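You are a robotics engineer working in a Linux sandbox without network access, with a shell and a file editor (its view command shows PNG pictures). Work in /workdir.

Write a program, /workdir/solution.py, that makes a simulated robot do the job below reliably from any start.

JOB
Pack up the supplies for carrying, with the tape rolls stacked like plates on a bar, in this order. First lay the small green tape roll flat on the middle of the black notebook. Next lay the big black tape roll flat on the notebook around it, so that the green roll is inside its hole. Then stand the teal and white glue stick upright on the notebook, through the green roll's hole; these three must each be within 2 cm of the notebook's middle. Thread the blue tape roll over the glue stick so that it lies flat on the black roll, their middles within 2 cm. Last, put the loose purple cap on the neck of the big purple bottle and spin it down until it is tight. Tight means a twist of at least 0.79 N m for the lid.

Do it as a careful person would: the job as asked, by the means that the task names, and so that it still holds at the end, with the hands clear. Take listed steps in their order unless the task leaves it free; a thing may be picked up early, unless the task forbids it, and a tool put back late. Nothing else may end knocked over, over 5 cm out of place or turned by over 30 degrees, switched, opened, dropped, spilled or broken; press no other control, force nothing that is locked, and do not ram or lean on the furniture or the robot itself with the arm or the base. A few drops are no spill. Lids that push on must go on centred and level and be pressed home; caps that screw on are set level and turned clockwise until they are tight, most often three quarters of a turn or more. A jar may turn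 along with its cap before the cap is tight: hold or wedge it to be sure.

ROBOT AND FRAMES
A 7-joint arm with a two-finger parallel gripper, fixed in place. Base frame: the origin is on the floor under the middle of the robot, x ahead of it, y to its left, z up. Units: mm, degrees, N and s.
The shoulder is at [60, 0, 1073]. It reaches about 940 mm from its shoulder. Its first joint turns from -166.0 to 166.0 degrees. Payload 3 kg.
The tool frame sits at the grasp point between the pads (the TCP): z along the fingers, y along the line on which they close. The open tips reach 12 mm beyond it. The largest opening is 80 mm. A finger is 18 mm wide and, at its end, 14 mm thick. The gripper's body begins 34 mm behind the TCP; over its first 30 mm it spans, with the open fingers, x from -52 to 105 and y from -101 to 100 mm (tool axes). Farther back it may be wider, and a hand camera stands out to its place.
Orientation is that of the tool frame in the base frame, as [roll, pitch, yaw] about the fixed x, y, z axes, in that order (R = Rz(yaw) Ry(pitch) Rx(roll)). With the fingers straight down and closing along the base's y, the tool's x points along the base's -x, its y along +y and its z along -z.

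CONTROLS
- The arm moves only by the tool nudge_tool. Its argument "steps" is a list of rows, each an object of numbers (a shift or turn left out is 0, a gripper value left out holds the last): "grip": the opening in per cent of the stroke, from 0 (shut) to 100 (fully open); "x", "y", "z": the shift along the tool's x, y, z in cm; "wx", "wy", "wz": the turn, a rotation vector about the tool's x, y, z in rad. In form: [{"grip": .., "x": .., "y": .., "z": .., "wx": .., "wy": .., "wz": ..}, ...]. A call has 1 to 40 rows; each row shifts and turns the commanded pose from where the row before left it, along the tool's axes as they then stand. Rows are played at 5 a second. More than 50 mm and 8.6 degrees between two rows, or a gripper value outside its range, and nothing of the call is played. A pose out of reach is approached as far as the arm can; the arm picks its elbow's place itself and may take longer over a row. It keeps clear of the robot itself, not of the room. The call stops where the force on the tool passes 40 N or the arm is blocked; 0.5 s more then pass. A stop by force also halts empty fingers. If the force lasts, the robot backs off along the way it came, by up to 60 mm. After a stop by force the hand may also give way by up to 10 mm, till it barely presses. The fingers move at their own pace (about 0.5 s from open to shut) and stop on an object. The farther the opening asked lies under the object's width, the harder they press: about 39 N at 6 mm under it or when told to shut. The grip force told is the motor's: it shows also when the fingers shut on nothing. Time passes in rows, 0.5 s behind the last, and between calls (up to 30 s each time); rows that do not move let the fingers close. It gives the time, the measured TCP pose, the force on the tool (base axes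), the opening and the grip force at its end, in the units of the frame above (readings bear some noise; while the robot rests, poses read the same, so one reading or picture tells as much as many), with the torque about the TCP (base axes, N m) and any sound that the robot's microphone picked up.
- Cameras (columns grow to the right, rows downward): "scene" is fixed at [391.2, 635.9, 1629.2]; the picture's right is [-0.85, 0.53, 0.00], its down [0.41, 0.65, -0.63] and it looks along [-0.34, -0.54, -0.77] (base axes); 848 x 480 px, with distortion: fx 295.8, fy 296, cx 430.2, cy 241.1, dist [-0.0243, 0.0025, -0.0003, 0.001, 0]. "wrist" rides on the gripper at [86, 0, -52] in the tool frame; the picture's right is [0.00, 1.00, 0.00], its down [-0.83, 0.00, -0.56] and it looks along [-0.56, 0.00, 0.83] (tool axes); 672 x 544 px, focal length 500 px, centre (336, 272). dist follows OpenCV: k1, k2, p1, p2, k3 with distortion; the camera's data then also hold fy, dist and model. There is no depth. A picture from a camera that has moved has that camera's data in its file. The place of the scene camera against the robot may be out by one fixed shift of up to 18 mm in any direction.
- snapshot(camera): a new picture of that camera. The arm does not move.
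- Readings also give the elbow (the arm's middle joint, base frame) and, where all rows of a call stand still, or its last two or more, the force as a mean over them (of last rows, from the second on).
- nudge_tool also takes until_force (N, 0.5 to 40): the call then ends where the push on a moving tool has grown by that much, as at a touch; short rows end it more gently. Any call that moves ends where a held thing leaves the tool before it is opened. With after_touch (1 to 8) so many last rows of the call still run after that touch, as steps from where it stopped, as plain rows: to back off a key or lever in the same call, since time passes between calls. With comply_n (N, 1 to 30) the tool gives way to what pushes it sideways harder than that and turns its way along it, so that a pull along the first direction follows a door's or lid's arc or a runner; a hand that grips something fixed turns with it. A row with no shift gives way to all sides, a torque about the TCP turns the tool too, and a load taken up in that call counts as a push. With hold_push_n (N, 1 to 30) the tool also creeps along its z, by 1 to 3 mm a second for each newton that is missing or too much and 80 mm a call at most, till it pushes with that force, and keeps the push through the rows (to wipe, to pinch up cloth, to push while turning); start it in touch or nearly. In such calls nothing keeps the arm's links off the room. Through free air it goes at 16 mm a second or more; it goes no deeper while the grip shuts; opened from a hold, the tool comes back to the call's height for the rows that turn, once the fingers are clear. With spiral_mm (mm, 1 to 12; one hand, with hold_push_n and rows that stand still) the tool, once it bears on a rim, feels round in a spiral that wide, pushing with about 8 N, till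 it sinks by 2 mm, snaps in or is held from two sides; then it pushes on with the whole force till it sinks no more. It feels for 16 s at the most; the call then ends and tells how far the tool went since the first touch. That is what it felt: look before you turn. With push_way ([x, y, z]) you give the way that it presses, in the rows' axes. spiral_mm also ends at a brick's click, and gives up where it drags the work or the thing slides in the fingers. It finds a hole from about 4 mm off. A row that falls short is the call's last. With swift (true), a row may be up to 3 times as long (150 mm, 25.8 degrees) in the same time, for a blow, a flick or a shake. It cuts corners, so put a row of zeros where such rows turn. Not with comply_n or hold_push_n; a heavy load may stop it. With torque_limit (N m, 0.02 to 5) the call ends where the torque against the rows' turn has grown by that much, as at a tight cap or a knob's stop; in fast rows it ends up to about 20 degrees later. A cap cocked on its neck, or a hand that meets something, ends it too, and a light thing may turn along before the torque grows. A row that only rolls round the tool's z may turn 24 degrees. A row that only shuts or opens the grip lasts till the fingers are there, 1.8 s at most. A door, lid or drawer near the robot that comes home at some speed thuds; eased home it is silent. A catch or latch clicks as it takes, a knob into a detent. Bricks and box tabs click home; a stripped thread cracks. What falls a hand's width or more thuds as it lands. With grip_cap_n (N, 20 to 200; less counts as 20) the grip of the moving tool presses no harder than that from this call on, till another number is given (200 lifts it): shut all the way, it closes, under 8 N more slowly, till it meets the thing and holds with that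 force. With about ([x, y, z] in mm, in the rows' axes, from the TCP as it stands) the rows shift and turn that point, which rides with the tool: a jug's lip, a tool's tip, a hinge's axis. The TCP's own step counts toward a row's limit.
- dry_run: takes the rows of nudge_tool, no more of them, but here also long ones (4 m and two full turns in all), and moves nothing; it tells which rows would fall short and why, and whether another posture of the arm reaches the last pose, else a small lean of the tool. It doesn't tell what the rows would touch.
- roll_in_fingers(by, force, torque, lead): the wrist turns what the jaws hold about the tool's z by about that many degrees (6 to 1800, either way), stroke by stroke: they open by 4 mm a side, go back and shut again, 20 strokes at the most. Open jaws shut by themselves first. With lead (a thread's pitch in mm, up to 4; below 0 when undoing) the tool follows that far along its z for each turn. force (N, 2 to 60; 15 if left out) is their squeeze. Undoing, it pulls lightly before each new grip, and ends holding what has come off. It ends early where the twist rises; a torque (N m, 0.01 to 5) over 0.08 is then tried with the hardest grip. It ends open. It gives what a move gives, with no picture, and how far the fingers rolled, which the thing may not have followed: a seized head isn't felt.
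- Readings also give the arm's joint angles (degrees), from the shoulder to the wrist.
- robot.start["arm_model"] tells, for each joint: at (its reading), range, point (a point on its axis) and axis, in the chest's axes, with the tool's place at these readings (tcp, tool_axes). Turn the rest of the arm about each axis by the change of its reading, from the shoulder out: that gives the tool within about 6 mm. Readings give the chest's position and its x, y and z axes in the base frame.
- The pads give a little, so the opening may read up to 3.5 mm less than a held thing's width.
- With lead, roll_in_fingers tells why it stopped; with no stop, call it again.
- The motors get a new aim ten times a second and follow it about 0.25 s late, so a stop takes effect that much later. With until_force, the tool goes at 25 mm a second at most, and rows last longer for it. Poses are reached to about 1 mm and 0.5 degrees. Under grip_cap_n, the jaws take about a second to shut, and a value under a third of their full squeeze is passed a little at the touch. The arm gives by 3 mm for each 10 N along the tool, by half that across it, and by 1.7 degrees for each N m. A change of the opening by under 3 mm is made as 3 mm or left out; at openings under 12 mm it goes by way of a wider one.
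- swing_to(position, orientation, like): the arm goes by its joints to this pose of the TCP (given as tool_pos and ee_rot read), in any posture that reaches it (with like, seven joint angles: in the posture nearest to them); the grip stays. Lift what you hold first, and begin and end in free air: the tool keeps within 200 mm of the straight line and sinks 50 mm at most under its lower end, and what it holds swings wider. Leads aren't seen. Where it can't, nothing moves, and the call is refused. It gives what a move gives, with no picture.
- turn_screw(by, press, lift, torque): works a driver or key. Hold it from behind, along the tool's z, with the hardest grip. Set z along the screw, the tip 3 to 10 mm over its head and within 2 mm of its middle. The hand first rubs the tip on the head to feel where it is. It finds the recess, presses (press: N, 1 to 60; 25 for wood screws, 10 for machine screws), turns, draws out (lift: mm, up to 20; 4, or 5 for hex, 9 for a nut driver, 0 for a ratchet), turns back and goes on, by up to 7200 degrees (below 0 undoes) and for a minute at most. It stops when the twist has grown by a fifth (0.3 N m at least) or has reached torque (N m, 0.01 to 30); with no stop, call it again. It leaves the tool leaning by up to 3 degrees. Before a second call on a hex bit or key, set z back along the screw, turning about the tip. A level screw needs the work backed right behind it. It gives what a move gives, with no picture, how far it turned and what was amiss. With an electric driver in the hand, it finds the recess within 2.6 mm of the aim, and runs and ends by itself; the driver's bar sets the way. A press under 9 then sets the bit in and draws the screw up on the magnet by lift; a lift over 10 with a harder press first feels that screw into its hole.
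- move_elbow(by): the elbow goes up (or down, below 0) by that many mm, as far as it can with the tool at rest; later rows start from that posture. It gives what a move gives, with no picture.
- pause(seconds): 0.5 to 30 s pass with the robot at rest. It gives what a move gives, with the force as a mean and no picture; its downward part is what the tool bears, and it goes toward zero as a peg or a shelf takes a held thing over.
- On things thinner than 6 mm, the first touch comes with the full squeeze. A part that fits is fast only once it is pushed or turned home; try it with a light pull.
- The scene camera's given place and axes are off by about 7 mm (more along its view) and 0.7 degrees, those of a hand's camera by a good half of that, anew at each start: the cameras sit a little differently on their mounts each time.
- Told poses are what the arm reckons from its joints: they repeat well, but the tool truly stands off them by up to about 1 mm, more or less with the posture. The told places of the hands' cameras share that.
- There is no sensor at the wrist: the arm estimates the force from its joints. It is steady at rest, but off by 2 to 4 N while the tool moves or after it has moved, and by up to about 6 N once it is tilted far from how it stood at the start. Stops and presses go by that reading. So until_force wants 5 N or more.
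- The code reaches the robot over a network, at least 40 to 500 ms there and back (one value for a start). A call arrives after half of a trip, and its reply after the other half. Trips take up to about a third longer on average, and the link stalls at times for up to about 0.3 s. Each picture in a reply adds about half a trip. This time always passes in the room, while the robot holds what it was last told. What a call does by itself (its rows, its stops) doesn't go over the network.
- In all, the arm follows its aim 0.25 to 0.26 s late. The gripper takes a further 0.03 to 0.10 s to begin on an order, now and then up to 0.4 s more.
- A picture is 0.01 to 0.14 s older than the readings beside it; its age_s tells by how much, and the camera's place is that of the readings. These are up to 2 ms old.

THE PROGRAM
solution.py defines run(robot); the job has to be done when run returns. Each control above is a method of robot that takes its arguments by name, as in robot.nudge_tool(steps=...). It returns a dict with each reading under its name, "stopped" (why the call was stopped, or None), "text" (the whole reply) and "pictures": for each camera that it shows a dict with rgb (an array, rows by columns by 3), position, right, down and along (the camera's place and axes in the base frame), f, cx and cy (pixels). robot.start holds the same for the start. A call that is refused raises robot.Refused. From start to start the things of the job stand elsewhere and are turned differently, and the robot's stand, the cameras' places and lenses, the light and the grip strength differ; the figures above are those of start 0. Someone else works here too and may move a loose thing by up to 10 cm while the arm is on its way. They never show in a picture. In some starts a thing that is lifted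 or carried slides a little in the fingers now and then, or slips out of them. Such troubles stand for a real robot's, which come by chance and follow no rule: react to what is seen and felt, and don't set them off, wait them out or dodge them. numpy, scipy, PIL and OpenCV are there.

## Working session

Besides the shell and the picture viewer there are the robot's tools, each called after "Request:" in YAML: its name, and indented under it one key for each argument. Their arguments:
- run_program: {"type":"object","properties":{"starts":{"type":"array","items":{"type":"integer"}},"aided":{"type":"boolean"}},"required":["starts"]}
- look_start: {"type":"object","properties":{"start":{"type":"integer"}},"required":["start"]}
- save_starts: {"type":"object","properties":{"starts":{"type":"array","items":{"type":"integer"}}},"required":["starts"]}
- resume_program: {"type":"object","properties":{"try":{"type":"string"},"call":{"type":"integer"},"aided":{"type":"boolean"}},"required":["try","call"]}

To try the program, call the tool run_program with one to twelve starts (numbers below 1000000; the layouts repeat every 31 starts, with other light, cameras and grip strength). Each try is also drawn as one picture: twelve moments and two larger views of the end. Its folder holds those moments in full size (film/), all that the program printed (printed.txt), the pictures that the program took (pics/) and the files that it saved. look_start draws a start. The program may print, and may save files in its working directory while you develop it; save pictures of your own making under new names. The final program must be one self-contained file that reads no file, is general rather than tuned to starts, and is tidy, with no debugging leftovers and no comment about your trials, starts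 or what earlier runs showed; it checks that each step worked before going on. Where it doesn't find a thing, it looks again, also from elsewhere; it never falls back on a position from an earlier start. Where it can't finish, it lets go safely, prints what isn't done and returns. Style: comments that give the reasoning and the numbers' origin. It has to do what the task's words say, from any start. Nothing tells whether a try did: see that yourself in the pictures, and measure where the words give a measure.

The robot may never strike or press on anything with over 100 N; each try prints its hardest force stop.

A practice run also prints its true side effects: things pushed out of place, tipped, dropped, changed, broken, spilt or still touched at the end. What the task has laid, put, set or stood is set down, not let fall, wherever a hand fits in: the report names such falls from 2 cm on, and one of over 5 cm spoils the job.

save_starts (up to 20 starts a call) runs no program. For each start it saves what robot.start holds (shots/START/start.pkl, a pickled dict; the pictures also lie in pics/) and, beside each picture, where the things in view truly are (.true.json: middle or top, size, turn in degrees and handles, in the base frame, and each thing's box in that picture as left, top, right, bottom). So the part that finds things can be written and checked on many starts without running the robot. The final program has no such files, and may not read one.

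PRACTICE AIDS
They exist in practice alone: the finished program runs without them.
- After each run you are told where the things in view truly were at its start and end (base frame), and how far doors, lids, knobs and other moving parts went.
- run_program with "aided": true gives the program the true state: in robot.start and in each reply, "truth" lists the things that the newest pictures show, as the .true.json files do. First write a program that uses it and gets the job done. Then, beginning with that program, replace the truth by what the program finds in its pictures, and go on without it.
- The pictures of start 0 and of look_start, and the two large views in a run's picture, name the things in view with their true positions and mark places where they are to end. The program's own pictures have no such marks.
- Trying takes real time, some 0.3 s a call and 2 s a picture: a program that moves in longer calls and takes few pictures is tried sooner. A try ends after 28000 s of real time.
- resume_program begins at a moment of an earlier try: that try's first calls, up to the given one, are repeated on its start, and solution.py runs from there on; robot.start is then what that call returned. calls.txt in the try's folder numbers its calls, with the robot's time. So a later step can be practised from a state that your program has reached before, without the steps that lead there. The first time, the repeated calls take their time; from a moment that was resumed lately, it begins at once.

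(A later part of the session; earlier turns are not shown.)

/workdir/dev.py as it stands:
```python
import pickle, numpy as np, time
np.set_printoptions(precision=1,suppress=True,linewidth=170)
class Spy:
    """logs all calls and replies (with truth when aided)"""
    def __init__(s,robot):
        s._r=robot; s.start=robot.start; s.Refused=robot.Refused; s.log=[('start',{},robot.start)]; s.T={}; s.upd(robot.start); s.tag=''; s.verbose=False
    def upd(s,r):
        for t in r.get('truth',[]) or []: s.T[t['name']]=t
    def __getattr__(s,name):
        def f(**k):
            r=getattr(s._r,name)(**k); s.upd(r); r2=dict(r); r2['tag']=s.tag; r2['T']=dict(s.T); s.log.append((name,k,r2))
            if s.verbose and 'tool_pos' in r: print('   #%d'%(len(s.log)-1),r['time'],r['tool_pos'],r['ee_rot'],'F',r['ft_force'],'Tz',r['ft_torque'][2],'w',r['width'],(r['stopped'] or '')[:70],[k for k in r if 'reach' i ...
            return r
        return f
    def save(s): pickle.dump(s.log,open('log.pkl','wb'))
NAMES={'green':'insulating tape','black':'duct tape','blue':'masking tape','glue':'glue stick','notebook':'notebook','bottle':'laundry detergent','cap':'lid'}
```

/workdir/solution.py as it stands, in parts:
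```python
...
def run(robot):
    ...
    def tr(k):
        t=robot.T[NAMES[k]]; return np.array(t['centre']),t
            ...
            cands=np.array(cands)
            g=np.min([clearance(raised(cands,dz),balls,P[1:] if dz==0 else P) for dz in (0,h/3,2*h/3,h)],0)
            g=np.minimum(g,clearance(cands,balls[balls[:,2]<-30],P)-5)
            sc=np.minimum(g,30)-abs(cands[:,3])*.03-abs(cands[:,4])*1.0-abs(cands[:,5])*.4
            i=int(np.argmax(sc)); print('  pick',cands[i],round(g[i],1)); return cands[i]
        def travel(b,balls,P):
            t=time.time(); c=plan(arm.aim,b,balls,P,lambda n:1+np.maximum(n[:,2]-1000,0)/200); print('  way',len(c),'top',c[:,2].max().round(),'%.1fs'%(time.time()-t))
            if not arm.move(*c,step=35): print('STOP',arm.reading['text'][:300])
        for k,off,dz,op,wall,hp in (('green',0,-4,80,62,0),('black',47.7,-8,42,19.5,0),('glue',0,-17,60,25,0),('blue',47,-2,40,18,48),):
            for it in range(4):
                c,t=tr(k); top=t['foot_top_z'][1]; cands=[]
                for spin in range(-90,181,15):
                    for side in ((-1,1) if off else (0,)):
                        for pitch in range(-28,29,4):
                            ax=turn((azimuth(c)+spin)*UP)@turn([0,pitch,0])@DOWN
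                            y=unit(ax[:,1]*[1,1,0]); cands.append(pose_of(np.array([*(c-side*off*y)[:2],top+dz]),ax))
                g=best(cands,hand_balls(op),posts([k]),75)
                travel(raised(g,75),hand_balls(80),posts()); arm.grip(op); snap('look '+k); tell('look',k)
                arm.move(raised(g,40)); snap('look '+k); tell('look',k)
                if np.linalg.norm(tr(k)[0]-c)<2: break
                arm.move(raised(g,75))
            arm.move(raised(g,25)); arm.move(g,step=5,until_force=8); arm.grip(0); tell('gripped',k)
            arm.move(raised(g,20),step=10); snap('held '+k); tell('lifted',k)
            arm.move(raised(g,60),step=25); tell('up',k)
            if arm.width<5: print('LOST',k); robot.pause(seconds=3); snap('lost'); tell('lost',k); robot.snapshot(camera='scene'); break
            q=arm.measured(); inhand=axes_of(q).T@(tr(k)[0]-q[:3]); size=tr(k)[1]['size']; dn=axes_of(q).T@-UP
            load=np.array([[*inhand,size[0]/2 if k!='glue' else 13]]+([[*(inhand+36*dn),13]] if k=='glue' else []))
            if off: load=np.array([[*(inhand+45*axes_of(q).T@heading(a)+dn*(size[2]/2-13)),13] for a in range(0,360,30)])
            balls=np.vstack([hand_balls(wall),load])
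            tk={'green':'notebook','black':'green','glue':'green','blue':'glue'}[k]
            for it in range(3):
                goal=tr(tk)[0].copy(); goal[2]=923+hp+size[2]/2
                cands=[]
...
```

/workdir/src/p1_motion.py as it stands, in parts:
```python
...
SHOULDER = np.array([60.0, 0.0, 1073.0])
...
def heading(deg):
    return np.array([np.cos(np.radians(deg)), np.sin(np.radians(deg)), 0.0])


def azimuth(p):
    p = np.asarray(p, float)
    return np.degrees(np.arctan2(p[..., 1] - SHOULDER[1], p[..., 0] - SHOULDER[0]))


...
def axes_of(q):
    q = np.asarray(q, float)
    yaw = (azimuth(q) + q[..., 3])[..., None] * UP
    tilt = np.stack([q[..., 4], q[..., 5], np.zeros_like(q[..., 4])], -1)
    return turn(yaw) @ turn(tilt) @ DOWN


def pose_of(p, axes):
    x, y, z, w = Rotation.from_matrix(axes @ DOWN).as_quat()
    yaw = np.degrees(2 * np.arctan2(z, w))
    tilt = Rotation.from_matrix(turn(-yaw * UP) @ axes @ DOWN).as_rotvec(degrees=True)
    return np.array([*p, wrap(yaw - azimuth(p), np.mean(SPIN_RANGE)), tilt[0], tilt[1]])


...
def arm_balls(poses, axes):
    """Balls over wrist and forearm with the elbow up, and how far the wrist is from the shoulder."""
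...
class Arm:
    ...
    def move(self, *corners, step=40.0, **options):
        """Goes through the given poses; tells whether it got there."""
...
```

View /workdir/runs/018_start0/film.png

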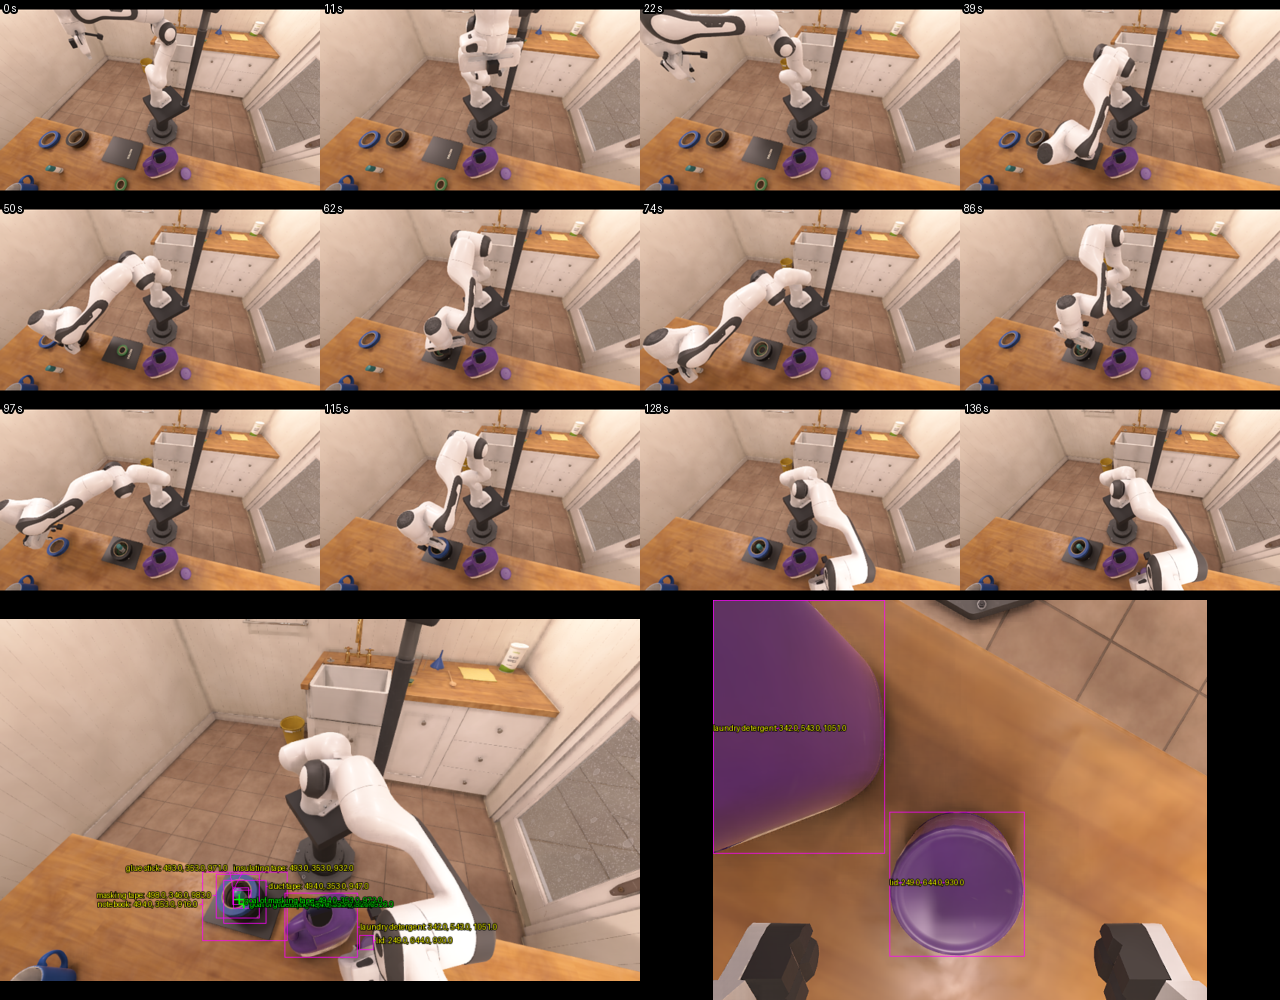

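```bash
cd /workdir && python - <<'E'
import pickle,numpy as np
np.set_printoptions(precision=0,suppress=True,linewidth=170)
exec(open('src/p1_motion.py').read())
for s in (19,0,6):
    L=pickle.load(open(f'runs/018_start{s}/log.pkl','rb')); last=None
    print(s)
    for i,(n,k,r) in enumerate(L):
        if n=='snapshot' and r['tag'].split()[0] in('far','look','over') and r['tag']!=last:
            last=r['tag']; r=L[i-1][2]
            q=pose_of(np.array(r['tool_pos']),Rotation.from_euler('xyz',r['ee_rot'],degrees=True).as_matrix())
            print('  ',last.ljust(12),q,'az',round(azimuth(q)),np.array(r['joint angles']),np.array(r['elbow']),'span',arm_balls(q[None],axes_of(q[None]))[1], r['gripper_force'])
E
```

```text
19
   far          [ 608.   49. 1330.    0.    0.    0.] az 5 [115. -16. -95.  75. -16. 103.  11.] [ 175.  -52. 1374.] span [655.] 0.0
   look green   [ 274.  513. 1000.   45.    0.    0.] az 67 [137.  19. -74. 121.  23.  55. -61.] [  20.  144. 1363.] span [487.] 0.0
   over green   [ 570.  346. 1087.   15.    0.    0.] az 34 [ 97.  32. -76. 100.  32.  74. -36.] [ 117.  192. 1331.] span [573.] 43.8
   look black   [ 864.  315. 1024.  -12.   -0.  -28.] az 21 [ 49.  66. -59.  52.  54.  55.  -4.] [ 313.  186. 1163.] span [697.] 0.1
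   over black   [ 544.  384. 1033.    4.    0.  -28.] az 38 [115.  25. -79. 125.  54.  30. -41.] [  69.  168. 1353.] span [454.] 44.3
   look glue    [ 430.  290. 1064.   -0.   -0.   -1.] az 38 [ 143.   37. -113.  132.   36.   69.  -28.] [ -26.  159. 1345.] span [429.] 0.1
   over glue    [ 571.  345. 1072.    0.    0.   -0.] az 34 [ 97.  33. -76. 102.  34.  73. -22.] [ 116.  198. 1327.] span [566.] 43.6
   look blue    [ 746.  109. 1009.   -4.   -0.    0.] az 9 [ 55.  49. -65.  84.  45.  76. -19.] [ 271.  170. 1255.] span [623.] 0.1
   look bottle  [ 238.  745. 1265.   -0.   -0.  -24.] az 77 [110.  42. -63.  55.  43.  77. -15.] [  48.  248. 1285.] span [694.] 0.1
   look cap     [ 212.  609. 1009.  -15.    0.   -8.] az 76 [138.  32. -69. 110.  35.  54.  -7.] [ -30.  186. 1326.] span [530.] 0.0
0
   far          [ 313.  488. 1330.    0.    0.    0.] az 63 [ 99.   4. -38.  76.   3. 101.  -2.] [  98.   95. 1383.] span [655.] 0.2
   look green   [ 560.  507. 1000.  -60.    0.   20.] az 45 [ 66.  49. -42.  64.  45.  92.  40.] [ 227.  231. 1232.] span [678.] 0.1
   over green   [ 493.  352. 1087.    0.    0.   20.] az 39 [ 82.  20. -50.  95.  13.  92. -10.] [ 146.  148. 1351.] span [597.] 38.4
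   look black   [ 712.  175. 1025.   -4.    0.   -0.] az 15 [ 56.  34. -51.  91.  28.  68. -12.] [ 238.  146. 1304.] span [607.] 0.1
   over black   [ 537.  336. 1034.   26.   -0.    0.] az 35 [ 81.  12. -48. 114.  10.  59. -33.] [ 140.  108. 1371.] span [523.] 39.1
   look glue    [ 836.  267. 1065.   -0.    0.  -16.] az 19 [ 39.  53. -40.  53.  35.  68. -12.] [ 318.  142. 1214.] span [699.] 0.1
   over glue    [ 491.  352. 1073.   -0.   -0.  -16.] az 39 [ 91.  -9. -51. 130. -11.  40.   8.] [ 124.    3. 1393.] span [450.] 39.2
   look blue    [ 849.    6. 1007.  -58.    0.   -8.] az 0 [ 25.  58. -46.  53.  32.  76.  48.] [ 355.   70. 1194.] span [699.] 0.0
   over blue    [ 466.  384. 1064.    6.    0.   -0.] az 43 [ 78.   3. -35. 117.   2.  61.  -7.] [ 124.   71. 1385.] span [510.] 39.0
   look bottle  [ 343.  544. 1265.   -0.   -0.   -0.] az 62 [ 88.  14. -30.  74.   7.  94.  -4.] [ 108.  142. 1363.] span [659.] 0.2
   look cap     [ 248.  643. 1010.   -0.   -0.   28.] az 74 [ 83.  53. -19.  46.  13. 111.  -5.] [ 125.  292. 1203.] span [708.] 0.0
6
   far          [ 605.   69. 1329.    0.    0.   -0.] az 7 [ 70.   8. -69.  76.   7. 101.  -5.] [ 157.   40. 1382.] span [654.] 0.0
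   look green   [ 259.  397. 1000.  -15.   -0.  -20.] az 63 [ 85. -20. -23. 156. -29.  26.  38.] [  89.  -38. 1396.] span [308.] 0.1
   over green   [ 509.  367. 1087.   75.    0.   -4.] az 39 [105.  12. -70. 110.  17.  66. -87.] [ 112.  109. 1376.] span [535.] 33.0
   look black   [ 801.  144. 1026.   -4.   -0.    0.] az 11 [ 42.  58. -61.  59.  48.  86. -14.] [ 322.  141. 1208.] span [686.] 0.1
   over black   [ 546.  400. 1035.   89.    0.    0.] az 39 [  88.   26.  -56.  102.   23.   65. -104.] [ 134.  176. 1338.] span [567.] 32.9
   look glue    [ 473.  185. 1066.   -0.   -0.    0.] az 24 [ 74. -23. -46. 136. -19.  62.  15.] [  97.  -86. 1386.] span [417.] 0.0
   over glue    [ 510.  369. 1074.    0.   -0.    0.] az 39 [ 84.   8. -46. 110.   7.  64.  -5.] [ 131.   95. 1377.] span [537.] 33.0
   look blue    [ 594.  179. 1007.   -5.    0.   -0.] az 19 [ 74.  12. -57. 120.  12.  54.  -4.] [ 157.   84. 1373.] span [495.] 0.0
   over blue    [ 549.  375. 1064.   57.    0.   -0.] az 37 [ 73.  15. -39. 104.  11.  65. -64.] [ 152.  123. 1361.] span [564.] 33.1
   look bottle  [ 361.  498. 1264.    0.   -0.    0.] az 59 [ 77.   6. -20.  83.   2.  91.  -1.] [ 111.  100. 1380.] span [634.] 0.1
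   look cap     [ 175.  570. 1008.   15.   -0.    0.] az 79 [ 92.  10. -14. 116.   3.  55. -17.] [  75.  133. 1371.] span [514.] 0.1
```

```bash
cd /workdir && python - <<'E'
s=open('solution.py').read()
s=s.replace("""            if not arm.move(*c,step=35): print('STOP',arm.reading['text'][:300])
""","""            if not arm.move(*c,step=35): print('STOP',arm.reading['text'][-200:])
            r=arm.reading; off=np.cross(heading(azimuth(arm.aim)),np.array(r['elbow'])-SHOULDER)[2]
            if abs(off)>30:
                arm.reading=r2=robot.move_elbow(by=120); print('  ELBOW',round(off),r['joint angles'],'->',r2['joint angles'],'dt',round(r2['time']-r['time'],1),np.array(r2['tool_pos'])-arm.aim[:3],r2['text'].split('\\n')[-1][:100])
""")
s=s.replace("""        for k,off,dz,op,wall,hp in (('green',0,-4,80,62,0),('black',47.7,-8,42,19.5,0),('glue',0,-17,60,25,0),('blue',47,-2,40,18,48),):
""","""        todo=[('green',0,-4,80,62,0),('black',47.7,-8,42,19.5,0),('glue',0,-17,60,25,0),('blue',47,-3,40,18,48)]; lost=0
        while todo and lost<4:
            k,off,dz,op,wall,hp=job=todo.pop(0)
""")
s=s.replace("robot.snapshot(camera='scene'); break","robot.snapshot(camera='scene'); lost+=1; todo=[job]+todo if tr(k)[1]['tilt']<10 and tr(k)[0][2]>900 else todo; continue")
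open('solution.py','w').write(s)
E
cat > ev.sh <<'E'
#!/bin/bash
# events of a run number
for d in runs/$1_start*; do echo "== $d"; grep -E "LOST|MOVED|STOP|Trace|Error|Trouble|lost|left the|pick .* (-|[0-9]\.)[0-9.]*$" $d/printed.txt | cut -c1-200; done
E
chmod +x ev.sh
```

```text
(no output)
```

Request:
run_program:
  starts: [19,1,2,3,4,5,7,8,17,24]
  aided: true

```text
start 19: the program ran to its end; ended at 152 s after 149 calls; force stops 0; side effects: none; picture: runs/019_start19/film.png
truly, at the start (base frame, mm): insulating tape middle [274.0, 514.0, 919.0], turned -124.0 degrees; notebook middle [571.0, 346.0, 916.0], turned 30.0 degrees; duct tape middle [855.0, 363.0, 934.0], turned -149.0 degrees; glue stick middle [430.0, 290.0, 958.0], turned -68.0 degrees; masking tape middle [750.0, 63.0, 922.0], turned -36.0 degrees; laundry detergent middle [238.0, 745.0, 1051.0], turned -34.0 degrees
truly, at the end (base frame, mm): notebook middle [571.0, 346.0, 916.0], turned 29.0 degrees; duct tape middle [573.0, 346.0, 947.0], turned -71.0 degrees; glue stick middle [572.0, 346.0, 971.0], turned -72.0 degrees; masking tape middle [568.0, 354.0, 983.0], turned -11.0 degrees; laundry detergent middle [238.0, 745.0, 1051.0], turned -34.0 degrees; lid middle [212.0, 609.0, 930.0], turned 45.0 degrees; door key middle [404.0, 732.0, 911.0], turned 75.0 degrees; tape measure middle [516.0, 644.0, 943.0], turned 115.0 degrees; tool drawer middle [194.0, 818.0, 760.0], slid to 0.0 (shut 0.0, open 420.0); microfibre cloth middle [311.0, 980.0, 911.0], its own corners [[328.0, 783.0, 912.0], [497.0, 980.0, 911.0], [300.0, 1158.0, 911.0], [130.0, 961.0, 911.0]], 100% lying open
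truly, parts that move: tool drawer slides from 0 (shut) to 420 (open) mm: 0 at the start, 0 to 0 on the way, 0 at the end; kettle lid turns from 0 (shut) to 82 (open) degrees: -0 at the start, -0 to -0 on the way, -0 at the end; kettle switch turns from 0 (shut) to 14 (open) degrees: 0 at the start, 0 to 0 on the way, 0 at the end; tape drawer slides from 0 (shut) to 420 (open) mm: 0 at the start, 0 to 0 on the way, 0 at the end
 0.7 -0.1 32.4] w 23.8 Fz -1.3 z 1050.4 
  pick [ 572.5  346.5 1003.9   -0.     0.     0. ] 50.8
  way 2 top 1074.0 0.0s
over glue t 102.4 [ 573.  346. 1042.] tilt 0 in tool [ 0.3 -1.1 32.3] w 23.8 Fz -0.8 z 1074.3 
  way 1 top 1074.0 0.0s
near glue t 105.2 [572. 346. 996.] tilt 0 in tool [ 0.4 -0.7 33.1] w 23.8 Fz 1.9 z 1029.1 
touch glue t 107.7 [572. 346. 972.] tilt 0 in tool [ 0.3 -0.5 32.1] w 23.8 Fz 2.2 z 1004.1 stopped in row 8: the force on the tool changed by as much a
open glue t 108.7 [572. 346. 971.] tilt 0 in tool [ 0.3 -0.5 33. ] w 38.9 Fz 1.5 z 1004.0 
after glue t 111.0 [572. 346. 971.] tilt 0 in tool [ -0.4  -1.  132.9] w 38.9 Fz 1.3 z 1103.9 
  pick [745.7 109.8 932.   -3.9   0.    0. ] 50.0
  way 1 top 1007.0 0.0s
  ELBOW 37 [25.8, 30.2, -20.9, 87.5, 11.8, 64.1, -2.5] -> [25.9, 30.1, -21.0, 87.8, 11.6, 63.9, -2.4] dt 1.0 [-1.  -0.8  0.7] chest axes: [[1.0, 0.0, 0.0], [0.0, 1.0, 0.0], [0.0, 0.0, 1.0]]
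look blue t 115.3 [750.  63. 922.] tilt 0 in tool [ -0.8 -46.4  85.6] w 38.9 Fz -0.6 z 1007.7 
look blue t 116.2 [750.  63. 922.] tilt 0 in tool [ -0.8 -45.8  50.8] w 38.9 Fz 1.3 z 972.9 
gripped blue t 120.3 [748.  63. 923.] tilt 0 in tool [  1.4 -45.9   9.3] w 15.9 Fz 0.8 z 932.4 
lifted blue t 121.2 [747.  63. 942.] tilt 0 in tool [  1.8 -46.4   9.9] w 15.9 Fz -1.5 z 952.0 
up blue t 122.2 [747.  63. 982.] tilt 0 in tool [  1.7 -45.8   9.6] w 15.9 Fz -0.7 z 991.8 
  pick [542.7 392.3 993.1  -5.1   0.    0. ] 95.0
  way 1 top 1063.0 0.0s
over blue t 124.4 [ 614.  271. 1053.] tilt 0 in tool [  1.2 -46.    9.8] w 15.9 Fz -1.5 z 1062.9 
  way 1 top 1063.0 0.0s
near blue t 127.6 [ 568.  354. 1006.] tilt 0 in tool [  0.8 -45.8  12.7] w 15.4 Fz 0.9 z 1018.5 
touch blue t 129.9 [568. 354. 984.] tilt 0 in tool [  0.9 -46.   12.3] w 15.4 Fz 0.8 z 996.1 stopped in row 8: the force on the tool changed by as much a
open blue t 131.2 [568. 354. 983.] tilt 0 in tool [  0.9 -46.   13.3] w 24.4 Fz 0.5 z 996.1 
after blue t 133.5 [568. 354. 983.] tilt 0 in tool [  1.3 -45.3 113.5] w 24.4 Fz -1.2 z 1096.3 
  way 1 top 1265.0 0.0s
look bottle t 138.3 [ 238.  745. 1051.] tilt 0 in tool [ 87.6  -0.6 196.4] w 80.0 Fz -0.3 z 1266.0 
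  pick [212. 608. 934. -15.   0.  -8.] 31.1
  way 2 top 1089.0 0.0s
look cap t 141.0 [212. 608. 930.] tilt 0 in tool [11.4 -0.5 79.9] w 80.0 Fz 0.1 z 1010.7 
look cap t 141.8 [212. 608. 930.] tilt 0 in tool [ 5.6 -0.1 44.9] w 80.0 Fz -0.4 z 975.2 
held cap t 146.9 [212. 608. 970.] tilt 0 in tool [0.4 0.3 4.2] w 57.4 Fz -1.5 z 974.2

start 1: the program ran to its end; ended at 169 s after 142 calls; force stops 0; side effects: none; picture: runs/019_start1/film.png
truly, at the start (base frame, mm): insulating tape middle [168.0, 478.0, 919.0], turned -134.0 degrees; notebook middle [463.0, 357.0, 916.0], turned 149.0 degrees; duct tape middle [769.0, 321.0, 934.0], turned 165.0 degrees; glue stick middle [526.0, 195.0, 958.0], turned -96.0 degrees; masking tape middle [817.0, 30.0, 922.0], turned -175.0 degrees; laundry detergent middle [349.0, 572.0, 1051.0], turned -51.0 degrees
truly, at the end (base frame, mm): notebook middle [463.0, 357.0, 916.0], turned 149.0 degrees; duct tape middle [464.0, 357.0, 947.0], turned -147.0 degrees; glue stick middle [462.0, 359.0, 971.0], turned -86.0 degrees; masking tape middle [454.0, 362.0, 983.0], turned -111.0 degrees; laundry detergent middle [349.0, 572.0, 1051.0], turned -51.0 degrees; lid middle [177.0, 572.0, 930.0], turned 45.0 degrees; door key middle [369.0, 697.0, 911.0], turned 75.0 degrees; tape measure middle [481.0, 608.0, 943.0], turned 115.0 degrees; tool drawer middle [158.0, 783.0, 760.0], slid to 0.0 (shut 0.0, open 420.0); microfibre cloth middle [275.0, 945.0, 911.0], its own corners [[292.0, 747.0, 912.0], [462.0, 945.0, 911.0], [265.0, 1123.0, 911.0], [95.0, 926.0, 911.0]], 100% lying open
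truly, parts that move: tool drawer slides from 0 (shut) to 420 (open) mm: 0 at the start, 0 to 0 on the way, 0 at the end; kettle switch turns from 0 (shut) to 14 (open) degrees: 0 at the start, 0 to 0 on the way, 0 at the end; kettle lid turns from 0 (shut) to 82 (open) degrees: -0 at the start, -0 to -0 on the way, -0 at the end
fter glue t 107.7 [462. 359. 971.] tilt 0 in tool [ -2.2  -1.6 153.8] w 39.3 Fz 0.3 z 1124.8 
  pick [815.1  77.  932.   -3.5   0.    0. ] 50.0
  way 1 top 1007.0 0.0s
look blue t 112.5 [817.  30. 922.] tilt 0 in tool [ -0.5 -46.6  86.4] w 39.3 Fz 3.3 z 1008.5 
look blue t 113.8 [817.  30. 922.] tilt 0 in tool [ -1.1 -46.6  51.1] w 39.3 Fz 2.1 z 973.2 
gripped blue t 117.8 [816.  29. 923.] tilt 0 in tool [  0.2 -47.1  10.6] w 18.5 Fz 1.5 z 933.4 
lifted blue t 118.9 [816.  28. 943.] tilt 0 in tool [  0.2 -48.1  11. ] w 18.5 Fz -2.7 z 953.8 
up blue t 120.4 [818.  53. 923.] tilt 0 in tool [ -2.5 -23.   70.9] w 0.0 Fz -2.0 z 993.8 stopped in row 2: the held thing left the tool; the commande
LOST blue
lost blue t 120.4 [818.  53. 922.] tilt 0 in tool [ -2.5 -23.   71.9] w 0.0 Fz -2.0 z 993.8 stopped in row 2: the held thing left the tool; the commande
  pick [814.7  99.9 932.   -3.5   0.    0. ] 50.0
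  way 1 top 1007.0 0.0s
look blue t 126.8 [818.  53. 922.] tilt 0 in tool [ -0.3 -47.7  84.8] w 39.9 Fz 0.8 z 1006.9 
look blue t 128.0 [818.  53. 922.] tilt 0 in tool [ -0.3 -46.6  50.6] w 39.9 Fz 1.6 z 972.7 
gripped blue t 132.0 [818.  52. 923.] tilt 0 in tool [  0.2 -48.1   8.9] w 18.5 Fz 0.8 z 932.0 
lifted blue t 133.1 [818.  53. 943.] tilt 0 in tool [ -0.2 -47.5   8.9] w 18.5 Fz -0.4 z 952.1 
up blue t 134.6 [817.  53. 983.] tilt 0 in tool [  0.5 -47.2   9. ] w 18.5 Fz 0.1 z 992.2 
  pick [408.8 377.1 992.5  24.5   0.    0. ] 40.9
  way 1 top 1063.0 0.0s
over blue t 137.7 [ 540.  326. 1053.] tilt 0 in tool [  0.3 -47.1  10. ] w 18.5 Fz -0.3 z 1063.0 
  way 1 top 1063.0 0.0s
near blue t 141.5 [ 453.  362. 1008.] tilt 0 in tool [  1.1 -46.8  10. ] w 18.5 Fz 0.8 z 1017.9 
touch blue t 144.2 [454. 362. 984.] tilt 0 in tool [  0.7 -47.2   9.1] w 18.5 Fz 1.4 z 993.0 stopped in row 8: the force on the tool changed by as much a
open blue t 145.2 [454. 362. 983.] tilt 0 in tool [  0.7 -47.2  10. ] w 24.4 Fz 0.8 z 992.9 
after blue t 147.8 [454. 362. 983.] tilt 0 in tool [  1.2 -47.  109.7] w 24.4 Fz 1.8 z 1092.6 
  way 2 top 1265.0 0.0s
look bottle t 152.0 [ 349.  572. 1051.] tilt 0 in tool [  1.1   0.7 213.6] w 79.9 Fz 0.6 z 1264.6 
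  pick [177. 573. 934. -45.   0.   0.] 34.7
  way 2 top 1170.0 0.0s
look cap t 156.2 [177. 573. 930.] tilt 0 in tool [ 0.6 -0.4 79. ] w 79.9 Fz 2.8 z 1009.0 
look cap t 157.4 [177. 573. 930.] tilt 0 in tool [ 0.3 -0.4 45.1] w 79.9 Fz 1.9 z 975.1 
held cap t 163.1 [177. 572. 971.] tilt 0 in tool [ 0.8 -0.8  4. ] w 57.4 Fz -0.8 z 975.0

start 2: the program ran to its end; ended at 143 s after 135 calls; force stops 0; side effects: none; picture: runs/019_start2/film.png
truly, at the start (base frame, mm): insulating tape middle [505.0, 420.0, 919.0], turned -73.0 degrees; notebook middle [652.0, 215.0, 916.0], turned 137.0 degrees; duct tape middle [824.0, 329.0, 934.0], turned -169.0 degrees; glue stick middle [438.0, 286.0, 958.0], turned -156.0 degrees; masking tape middle [782.0, 37.0, 922.0], turned -89.0 degrees; laundry detergent middle [325.0, 483.0, 1051.0], turned -110.0 degrees
truly, at the end (base frame, mm): notebook middle [652.0, 215.0, 916.0], turned 137.0 degrees; duct tape middle [651.0, 215.0, 947.0], turned -144.0 degrees; glue stick middle [652.0, 215.0, 971.0], turned -173.0 degrees; masking tape middle [649.0, 223.0, 983.0], turned -69.0 degrees; laundry detergent middle [325.0, 483.0, 1051.0], turned -110.0 degrees; lid middle [212.0, 536.0, 930.0], turned 45.0 degrees; door key middle [404.0, 661.0, 911.0], turned 75.0 degrees; tape measure middle [517.0, 573.0, 943.0], turned 115.0 degrees; tool drawer middle [194.0, 747.0, 760.0], slid to 0.0 (shut 0.0, open 420.0); microfibre cloth middle [311.0, 909.0, 911.0], its own corners [[328.0, 712.0, 912.0], [497.0, 909.0, 911.0], [300.0, 1088.0, 911.0], [131.0, 890.0, 911.0]], 100% lying open
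truly, parts that move: kettle lid turns from 0 (shut) to 82 (open) degrees: -0 at the start, -0 to -0 on the way, -0 at the end; kettle switch turns from 0 (shut) to 14 (open) degrees: 0 at the start, 0 to 0 on the way, 0 at the end; tool drawer slides from 0 (shut) to 420 (open) mm: 0 at the start, 0 to 0 on the way, 0 at the end; tape drawer slides from 0 (shut) to 420 (open) mm: 0 at the start, 0 to 0 on the way, 0 at the end
.4    0.     0.     0. ] 50.8
  way 1 top 1073.0 0.0s
over glue t 88.4 [ 652.  214. 1042.] tilt 0 in tool [ 0.  -0.6 31.8] w 24.5 Fz 0.5 z 1073.8 
  way 1 top 1073.0 0.0s
near glue t 91.3 [652. 215. 997.] tilt 0 in tool [ 0.1 -0.  31.2] w 24.5 Fz 0.5 z 1028.2 
touch glue t 93.8 [652. 215. 971.] tilt 0 in tool [ 0.2 -0.1 32.4] w 24.5 Fz 2.6 z 1003.4 stopped in row 8: the force on the tool changed by as much a
open glue t 94.8 [652. 215. 971.] tilt 0 in tool [ 0.2 -0.1 32.3] w 39.2 Fz 2.2 z 1003.3 
after glue t 97.2 [652. 215. 971.] tilt 0 in tool [  0.2  -0.2 132.3] w 39.2 Fz -1.1 z 1103.3 
  pick [779.6  83.9 932.   -3.7   0.    0. ] 37.7
  way 1 top 1007.0 0.0s
look blue t 100.0 [782.  37. 922.] tilt 0 in tool [ -1.  -46.8  85.3] w 39.2 Fz 0.2 z 1007.1 
look blue t 101.1 [741.  -5. 922.] tilt 0 in tool [ 42.5 -87.3  50.7] w 39.2 Fz -2.6 z 972.4 
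  pick [741.3  42.  932.   -3.9   0.    0. ] 35.2
  way 1 top 1007.0 0.0s
look blue t 103.9 [741.  -5. 922.] tilt 0 in tool [ -0.7 -46.7  85.2] w 39.2 Fz -1.2 z 1007.0 
look blue t 105.0 [741.  -5. 922.] tilt 0 in tool [ -0.9 -46.8  49.6] w 39.2 Fz -0.9 z 971.4 
gripped blue t 108.4 [740.  -4. 923.] tilt 0 in tool [  0.2 -46.1   8.7] w 18.4 Fz 1.4 z 931.5 
lifted blue t 109.4 [740.  -4. 943.] tilt 0 in tool [  0.1 -46.    9.4] w 18.4 Fz -0.8 z 952.2 
up blue t 110.5 [740.  -5. 983.] tilt 0 in tool [  0.3 -46.9   9. ] w 18.7 Fz -1.9 z 991.8 
  pick [633.2 267.6 992.5  -5.1   0.    0. ] 95.0
  way 1 top 1062.0 0.0s
over blue t 112.3 [ 674.  133. 1053.] tilt 0 in tool [  0.4 -46.4   9.3] w 18.7 Fz -0.2 z 1062.2 
  way 1 top 1062.0 0.0s
near blue t 115.7 [ 649.  224. 1008.] tilt 0 in tool [ -0.3 -46.1   9.1] w 18.7 Fz -0.1 z 1017.2 
touch blue t 118.0 [649. 223. 984.] tilt 0 in tool [  0.1 -46.6   8.7] w 18.7 Fz 1.6 z 992.8 stopped in row 8: the force on the tool changed by as much a
open blue t 119.0 [649. 223. 983.] tilt 0 in tool [  0.1 -46.6   9.9] w 23.8 Fz 2.1 z 992.9 
after blue t 121.4 [649. 223. 983.] tilt 0 in tool [ -0.8 -46.7 110.5] w 23.8 Fz -0.5 z 1093.6 
  way 1 top 1265.0 0.0s
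look bottle t 126.4 [ 325.  483. 1051.] tilt 0 in tool [ -0.4   0.4 213.1] w 79.6 Fz 1.2 z 1264.1 
  pick [212. 537. 934. -90.   0. -16.] 30.6
  way 2 top 1169.0 0.1s
look cap t 130.9 [212. 537. 930.] tilt 0 in tool [21.1  1.2 74.7] w 79.6 Fz 1.5 z 1007.6 
look cap t 131.9 [212. 537. 930.] tilt 0 in tool [11.4  1.4 40.8] w 79.6 Fz -0.3 z 972.4 
held cap t 138.2 [212. 536. 971.] tilt 0 in tool [0.1 0.2 2.7] w 57.2 Fz 1.3 z 973.6

start 3: the program ran to its end; ended at 217 s after 144 calls; force stops 0; side effects: none; picture: runs/019_start3/film.png
truly, at the start (base frame, mm): insulating tape middle [209.0, 462.0, 919.0], turned 56.0 degrees; notebook middle [400.0, 374.0, 916.0], turned 23.0 degrees; duct tape middle [700.0, 345.0, 934.0], turned -47.0 degrees; glue stick middle [725.0, 211.0, 958.0], turned -64.0 degrees; masking tape middle [609.0, 100.0, 922.0], turned -122.0 degrees; laundry detergent middle [293.0, 627.0, 1051.0], turned -27.0 degrees
truly, at the end (base frame, mm): notebook middle [400.0, 374.0, 916.0], turned 23.0 degrees; duct tape middle [400.0, 374.0, 947.0], turned -28.0 degrees; glue stick middle [399.0, 373.0, 971.0], turned -33.0 degrees; masking tape middle [392.0, 379.0, 983.0], turned -86.0 degrees; laundry detergent middle [293.0, 627.0, 1051.0], turned -27.0 degrees; lid middle [142.0, 608.0, 930.0], turned 45.0 degrees; door key middle [333.0, 732.0, 911.0], turned 75.0 degrees; tape measure middle [446.0, 644.0, 943.0], turned 115.0 degrees; tool drawer middle [123.0, 818.0, 760.0], slid to 0.0 (shut 0.0, open 420.0); microfibre cloth middle [240.0, 980.0, 911.0], its own corners [[257.0, 783.0, 912.0], [426.0, 980.0, 911.0], [230.0, 1158.0, 911.0], [60.0, 961.0, 911.0]], 100% lying open
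truly, parts that move: tool drawer slides from 0 (shut) to 420 (open) mm: 0 at the start, 0 to 0 on the way, 0 at the end; tape drawer slides from 0 (shut) to 420 (open) mm: 0 at the start, 0 to 0 on the way, 0 at the end
3 -0.6 30.1] w 23.8 Fz -0.4 z 989.1 
lifted glue t 142.3 [725. 211. 979.] tilt 0 in tool [ 0.1 -0.5 30.7] w 23.8 Fz -0.8 z 1009.7 
up glue t 144.3 [ 725.  211. 1019.] tilt 0 in tool [-0.2 -0.6 30.3] w 23.8 Fz -1.0 z 1049.3 
  pick [ 399.5  374.3 1001.8   -0.1    0.     0. ] 50.8
  way 1 top 1072.0 0.0s
over glue t 147.5 [ 399.  374. 1041.] tilt 1 in tool [-0.9 -0.4 31. ] w 23.8 Fz -1.2 z 1072.0 
  way 1 top 1072.0 0.0s
near glue t 152.1 [399. 373. 996.] tilt 1 in tool [-0.4 -0.  30.6] w 23.8 Fz -0.3 z 1026.6 
touch glue t 155.5 [399. 373. 972.] tilt 1 in tool [-0.3 -0.2 30.1] w 23.8 Fz 0.7 z 1002.1 stopped in row 8: the force on the tool changed by as much a
open glue t 156.8 [399. 373. 971.] tilt 0 in tool [-0.4 -0.2 31.1] w 38.9 Fz 0.1 z 1002.1 
after glue t 159.9 [399. 373. 971.] tilt 0 in tool [  0.2   0.2 131.5] w 38.9 Fz -1.7 z 1102.5 
  pick [600.6 146.2 932.   -4.8   0.    0. ] 50.0
  way 1 top 1007.0 0.0s
look blue t 164.8 [609. 100. 922.] tilt 0 in tool [  0.2 -47.3  83.8] w 38.9 Fz -0.2 z 1005.8 
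look blue t 166.9 [609. 100. 922.] tilt 0 in tool [ -0.4 -47.   48.5] w 38.9 Fz -0.3 z 970.5 
gripped blue t 172.1 [608. 101. 923.] tilt 0 in tool [  0.9 -46.3   7.9] w 15.8 Fz 0.3 z 930.9 
lifted blue t 173.5 [607. 101. 943.] tilt 0 in tool [  1.6 -45.9   8.1] w 15.8 Fz -2.1 z 951.1 
up blue t 175.5 [607. 101. 982.] tilt 0 in tool [  1.4 -46.3   8.9] w 15.8 Fz -0.9 z 990.9 
  pick [359.  411.3 992.4  -6.2   0.    0. ] 44.7
  way 1 top 1062.0 0.0s
over blue t 178.1 [ 456.  310. 1054.] tilt 0 in tool [  1.7 -45.9   7.9] w 15.8 Fz -0.4 z 1061.8 
  way 1 top 1062.0 0.0s
near blue t 183.3 [ 392.  379. 1009.] tilt 0 in tool [  1.7 -45.7   8.4] w 15.8 Fz -1.6 z 1017.5 
touch blue t 186.7 [392. 379. 984.] tilt 0 in tool [  2.1 -45.8   8.4] w 15.8 Fz -0.1 z 992.5 stopped in row 8: the force on the tool changed by as much a
open blue t 188.1 [392. 379. 983.] tilt 0 in tool [  2.  -45.8   9.2] w 23.8 Fz 0.7 z 992.2 
after blue t 191.2 [392. 379. 983.] tilt 0 in tool [  2.  -45.4 109.3] w 23.8 Fz -0.1 z 1092.4 
  way 1 top 1265.0 0.0s
look bottle t 196.2 [ 293.  627. 1051.] tilt 0 in tool [ 28.3  -0.5 212. ] w 79.9 Fz 0.0 z 1264.9 
  pick [141. 608. 934. -60.   0. -12.] 28.7
  way 2 top 1165.0 0.0s
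look cap t 200.4 [141. 608. 930.] tilt 0 in tool [15.8 -0.2 77.5] w 79.9 Fz -0.6 z 1009.1 
look cap t 202.2 [141. 608. 930.] tilt 0 in tool [ 8.1  0.2 43.6] w 79.9 Fz 0.8 z 974.3 
held cap t 209.2 [142. 608. 971.] tilt 0 in tool [-0.7 -0.2  3.5] w 56.8 Fz -0.8 z 974.3

start 4: the program ran to its end; ended at 135 s after 127 calls; force stops 0; side effects: none; picture: runs/019_start4/film.png
truly, at the start (base frame, mm): insulating tape middle [338.0, 213.0, 919.0], turned 38.0 degrees; notebook middle [545.0, 191.0, 916.0], turned 45.0 degrees; duct tape middle [678.0, 32.0, 934.0], turned 40.0 degrees; glue stick middle [409.0, 85.0, 958.0], turned 34.0 degrees; masking tape middle [731.0, -157.0, 922.0], turned 86.0 degrees; laundry detergent middle [569.0, 527.0, 1051.0], turned 123.0 degrees; lid middle [212.0, 396.0, 930.0], turned 45.0 degrees
truly, at the end (base frame, mm): notebook middle [545.0, 191.0, 916.0], turned 45.0 degrees; duct tape middle [545.0, 191.0, 947.0], turned 59.0 degrees; glue stick middle [545.0, 192.0, 971.0], turned 42.0 degrees; masking tape middle [541.0, 201.0, 983.0], turned 125.0 degrees; laundry detergent middle [569.0, 527.0, 1051.0], turned 123.0 degrees; lid middle [212.0, 396.0, 930.0], turned 45.0 degrees; door key middle [404.0, 520.0, 911.0], turned 75.0 degrees; tape measure middle [517.0, 431.0, 943.0], turned 115.0 degrees; tool drawer middle [194.0, 606.0, 760.0], slid to 0.0 (shut 0.0, open 420.0); microfibre cloth middle [311.0, 768.0, 911.0], its own corners [[328.0, 570.0, 912.0], [497.0, 768.0, 911.0], [300.0, 946.0, 911.0], [131.0, 749.0, 911.0]], 100% lying open
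truly, parts that move: kettle switch turns from 0 (shut) to 14 (open) degrees: 0 at the start, 0 to 0 on the way, 0 at the end; tool drawer slides from 0 (shut) to 420 (open) mm: 0 at the start, 0 to 0 on the way, 0 at the end; tape drawer slides from 0 (shut) to 420 (open) mm: 0 at the start, 0 to 0 on the way, 0 at the end
.6] w 24.1 Fz 0.6 z 1049.6 
  pick [ 545.8  191.1 1002.1    0.     0.     0. ] 50.8
  way 1 top 1072.0 0.0s
over glue t 83.3 [ 546.  191. 1041.] tilt 1 in tool [ 0.8  0.3 31.1] w 24.1 Fz 1.1 z 1072.1 
  way 1 top 1072.0 0.0s
near glue t 86.3 [546. 191. 996.] tilt 1 in tool [ 0.2 -0.3 31.3] w 24.1 Fz 1.6 z 1027.3 
touch glue t 88.7 [546. 191. 972.] tilt 1 in tool [ 0.2 -0.1 30.3] w 24.1 Fz 2.4 z 1002.3 stopped in row 8: the force on the tool changed by as much a
open glue t 89.7 [545. 192. 971.] tilt 0 in tool [ 0.8  1.2 31.2] w 38.9 Fz 1.8 z 1002.2 
after glue t 92.1 [545. 192. 971.] tilt 0 in tool [  0.7   0.9 131.3] w 38.9 Fz 0.2 z 1102.3 
  pick [ 741.7 -111.2  932.    -3.9    0.     0. ] 50.0
  way 1 top 1007.0 0.0s
look blue t 96.0 [ 731. -157.  922.] tilt 0 in tool [  1.3 -48.6  85.5] w 38.9 Fz 0.8 z 1007.5 
look blue t 96.9 [ 731. -157.  922.] tilt 0 in tool [  1.8 -48.8  52.1] w 38.9 Fz 3.0 z 974.1 
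gripped blue t 100.4 [ 735. -155.  923.] tilt 0 in tool [ -1.9 -46.    9.6] w 16.2 Fz 1.8 z 932.6 
lifted blue t 101.4 [ 734. -155.  942.] tilt 0 in tool [ -1.2 -46.1  10.3] w 16.2 Fz -1.3 z 952.3 
up blue t 102.6 [ 734. -155.  983.] tilt 0 in tool [ -1.2 -46.2  10.5] w 16.2 Fz -2.5 z 993.5 
  pick [523.6 242.9 994.   -6.1   0.    0. ] 95.0
  way 1 top 1064.0 0.0s
over blue t 105.2 [ 569.  110. 1054.] tilt 0 in tool [ -1.5 -46.4  10.4] w 16.2 Fz 1.0 z 1064.2 
  way 1 top 1064.0 0.0s
near blue t 108.8 [ 541.  201. 1009.] tilt 0 in tool [ -1.5 -46.   10. ] w 16.2 Fz 3.7 z 1019.1 
touch blue t 111.3 [541. 201. 983.] tilt 0 in tool [ -1.3 -46.1  10.6] w 16.2 Fz 2.8 z 993.7 stopped in row 8: the force on the tool changed by as much a
open blue t 112.3 [541. 201. 983.] tilt 0 in tool [ -1.3 -46.   10.5] w 24.4 Fz 2.7 z 993.6 
after blue t 114.8 [541. 201. 983.] tilt 0 in tool [ -1.4 -46.2 110.1] w 24.4 Fz -1.0 z 1093.2 
  way 1 top 1265.0 0.0s
look bottle t 119.0 [ 569.  527. 1051.] tilt 0 in tool [ 58.3  -0.1 204.5] w 79.8 Fz -0.6 z 1263.6 
  pick [212. 396. 934.   0.   0.   0.] 52.0
  way 1 top 1009.0 0.0s
  ELBOW 34 [48.7, -17.7, 20.2, 146.8, 7.5, 50.0, -5.9] -> [48.7, -17.6, 20.2, 146.7, 7.6, 50.2, -6.0] dt 1.1 [ 0.3 -0.8 -1.3] chest axes: [[1.0, 0.0, 0.0], [0.0, 1.0, 0.0], [0.0, 0.0, 1.0]]
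look cap t 123.6 [212. 396. 930.] tilt 0 in tool [-0.6  0.7 77.7] w 79.8 Fz 1.9 z 1007.7 
look cap t 124.5 [212. 396. 930.] tilt 0 in tool [-0.9  0.1 43.3] w 79.8 Fz 1.4 z 973.3 
held cap t 129.7 [212. 396. 971.] tilt 0 in tool [-1.   0.3  1.8] w 56.3 Fz -1.1 z 972.8

start 5: the program ran to its end; ended at 155 s after 129 calls; force stops 0; side effects: none; picture: runs/019_start5/film.png
truly, at the start (base frame, mm): insulating tape middle [364.0, 483.0, 919.0], turned -10.0 degrees; notebook middle [544.0, 408.0, 916.0], turned 121.0 degrees; duct tape middle [774.0, 356.0, 934.0], turned 119.0 degrees; glue stick middle [577.0, 256.0, 958.0], turned -21.0 degrees; masking tape middle [793.0, 156.0, 922.0], turned 121.0 degrees; laundry detergent middle [431.0, 615.0, 1051.0], turned 45.0 degrees
truly, at the end (base frame, mm): notebook middle [544.0, 408.0, 916.0], turned 121.0 degrees; duct tape middle [543.0, 408.0, 947.0], turned -124.0 degrees; glue stick middle [543.0, 407.0, 971.0], turned -8.0 degrees; masking tape middle [534.0, 410.0, 983.0], turned 178.0 degrees; laundry detergent middle [431.0, 615.0, 1051.0], turned 45.0 degrees; lid middle [248.0, 643.0, 930.0], turned 45.0 degrees; tape measure middle [552.0, 679.0, 943.0], turned 115.0 degrees; tool drawer middle [229.0, 853.0, 760.0], slid to 0.0 (shut 0.0, open 420.0); microfibre cloth middle [346.0, 1015.0, 911.0], its own corners [[363.0, 818.0, 912.0], [533.0, 1015.0, 911.0], [336.0, 1194.0, 911.0], [166.0, 996.0, 911.0]], 100% lying open
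truly, parts that move: tool drawer slides from 0 (shut) to 420 (open) mm: 0 at the start, 0 to 0 on the way, 0 at the end; kettle switch turns from 0 (shut) to 14 (open) degrees: 0 at the start, 0 to 0 on the way, 0 at the end; tape drawer slides from 0 (shut) to 420 (open) mm: 0 at the start, 0 to 0 on the way, 0 at the end
9 Fz -2.7 z 1049.5 
  pick [ 543.3  408.2 1003.    -0.1    0.     0. ] 50.8
  way 2 top 1073.0 0.0s
over glue t 96.8 [ 543.  408. 1041.] tilt 1 in tool [-0.9 -0.2 32.6] w 23.9 Fz -3.8 z 1073.6 
  way 1 top 1073.0 0.0s
near glue t 100.2 [543. 407. 997.] tilt 0 in tool [ 0.1 -0.3 31.4] w 23.9 Fz -2.9 z 1028.4 
touch glue t 102.8 [544. 407. 972.] tilt 0 in tool [-0.5 -0.8 31.4] w 23.9 Fz -2.7 z 1003.4 stopped in row 8: the force on the tool changed by as much a
open glue t 103.9 [543. 407. 971.] tilt 0 in tool [ 0.3 -0.2 32.3] w 38.9 Fz -3.2 z 1003.3 
after glue t 106.5 [543. 407. 971.] tilt 0 in tool [  0.7  -0.4 132. ] w 38.9 Fz -4.5 z 1103.0 
  pick [783.2 202.  932.   -3.6   0.    0. ] 50.0
  way 1 top 1007.0 0.0s
look blue t 112.0 [793. 156. 922.] tilt 0 in tool [ -0.3 -46.9  84.6] w 38.9 Fz -3.0 z 1006.5 
look blue t 113.3 [793. 156. 922.] tilt 0 in tool [  0.2 -47.   50.4] w 38.9 Fz -2.4 z 972.3 
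gripped blue t 117.3 [792. 156. 923.] tilt 0 in tool [  1.6 -46.7   9.2] w 16.6 Fz -3.5 z 932.2 
lifted blue t 118.4 [792. 156. 943.] tilt 0 in tool [  1.6 -46.8   9.7] w 16.6 Fz -5.2 z 952.7 
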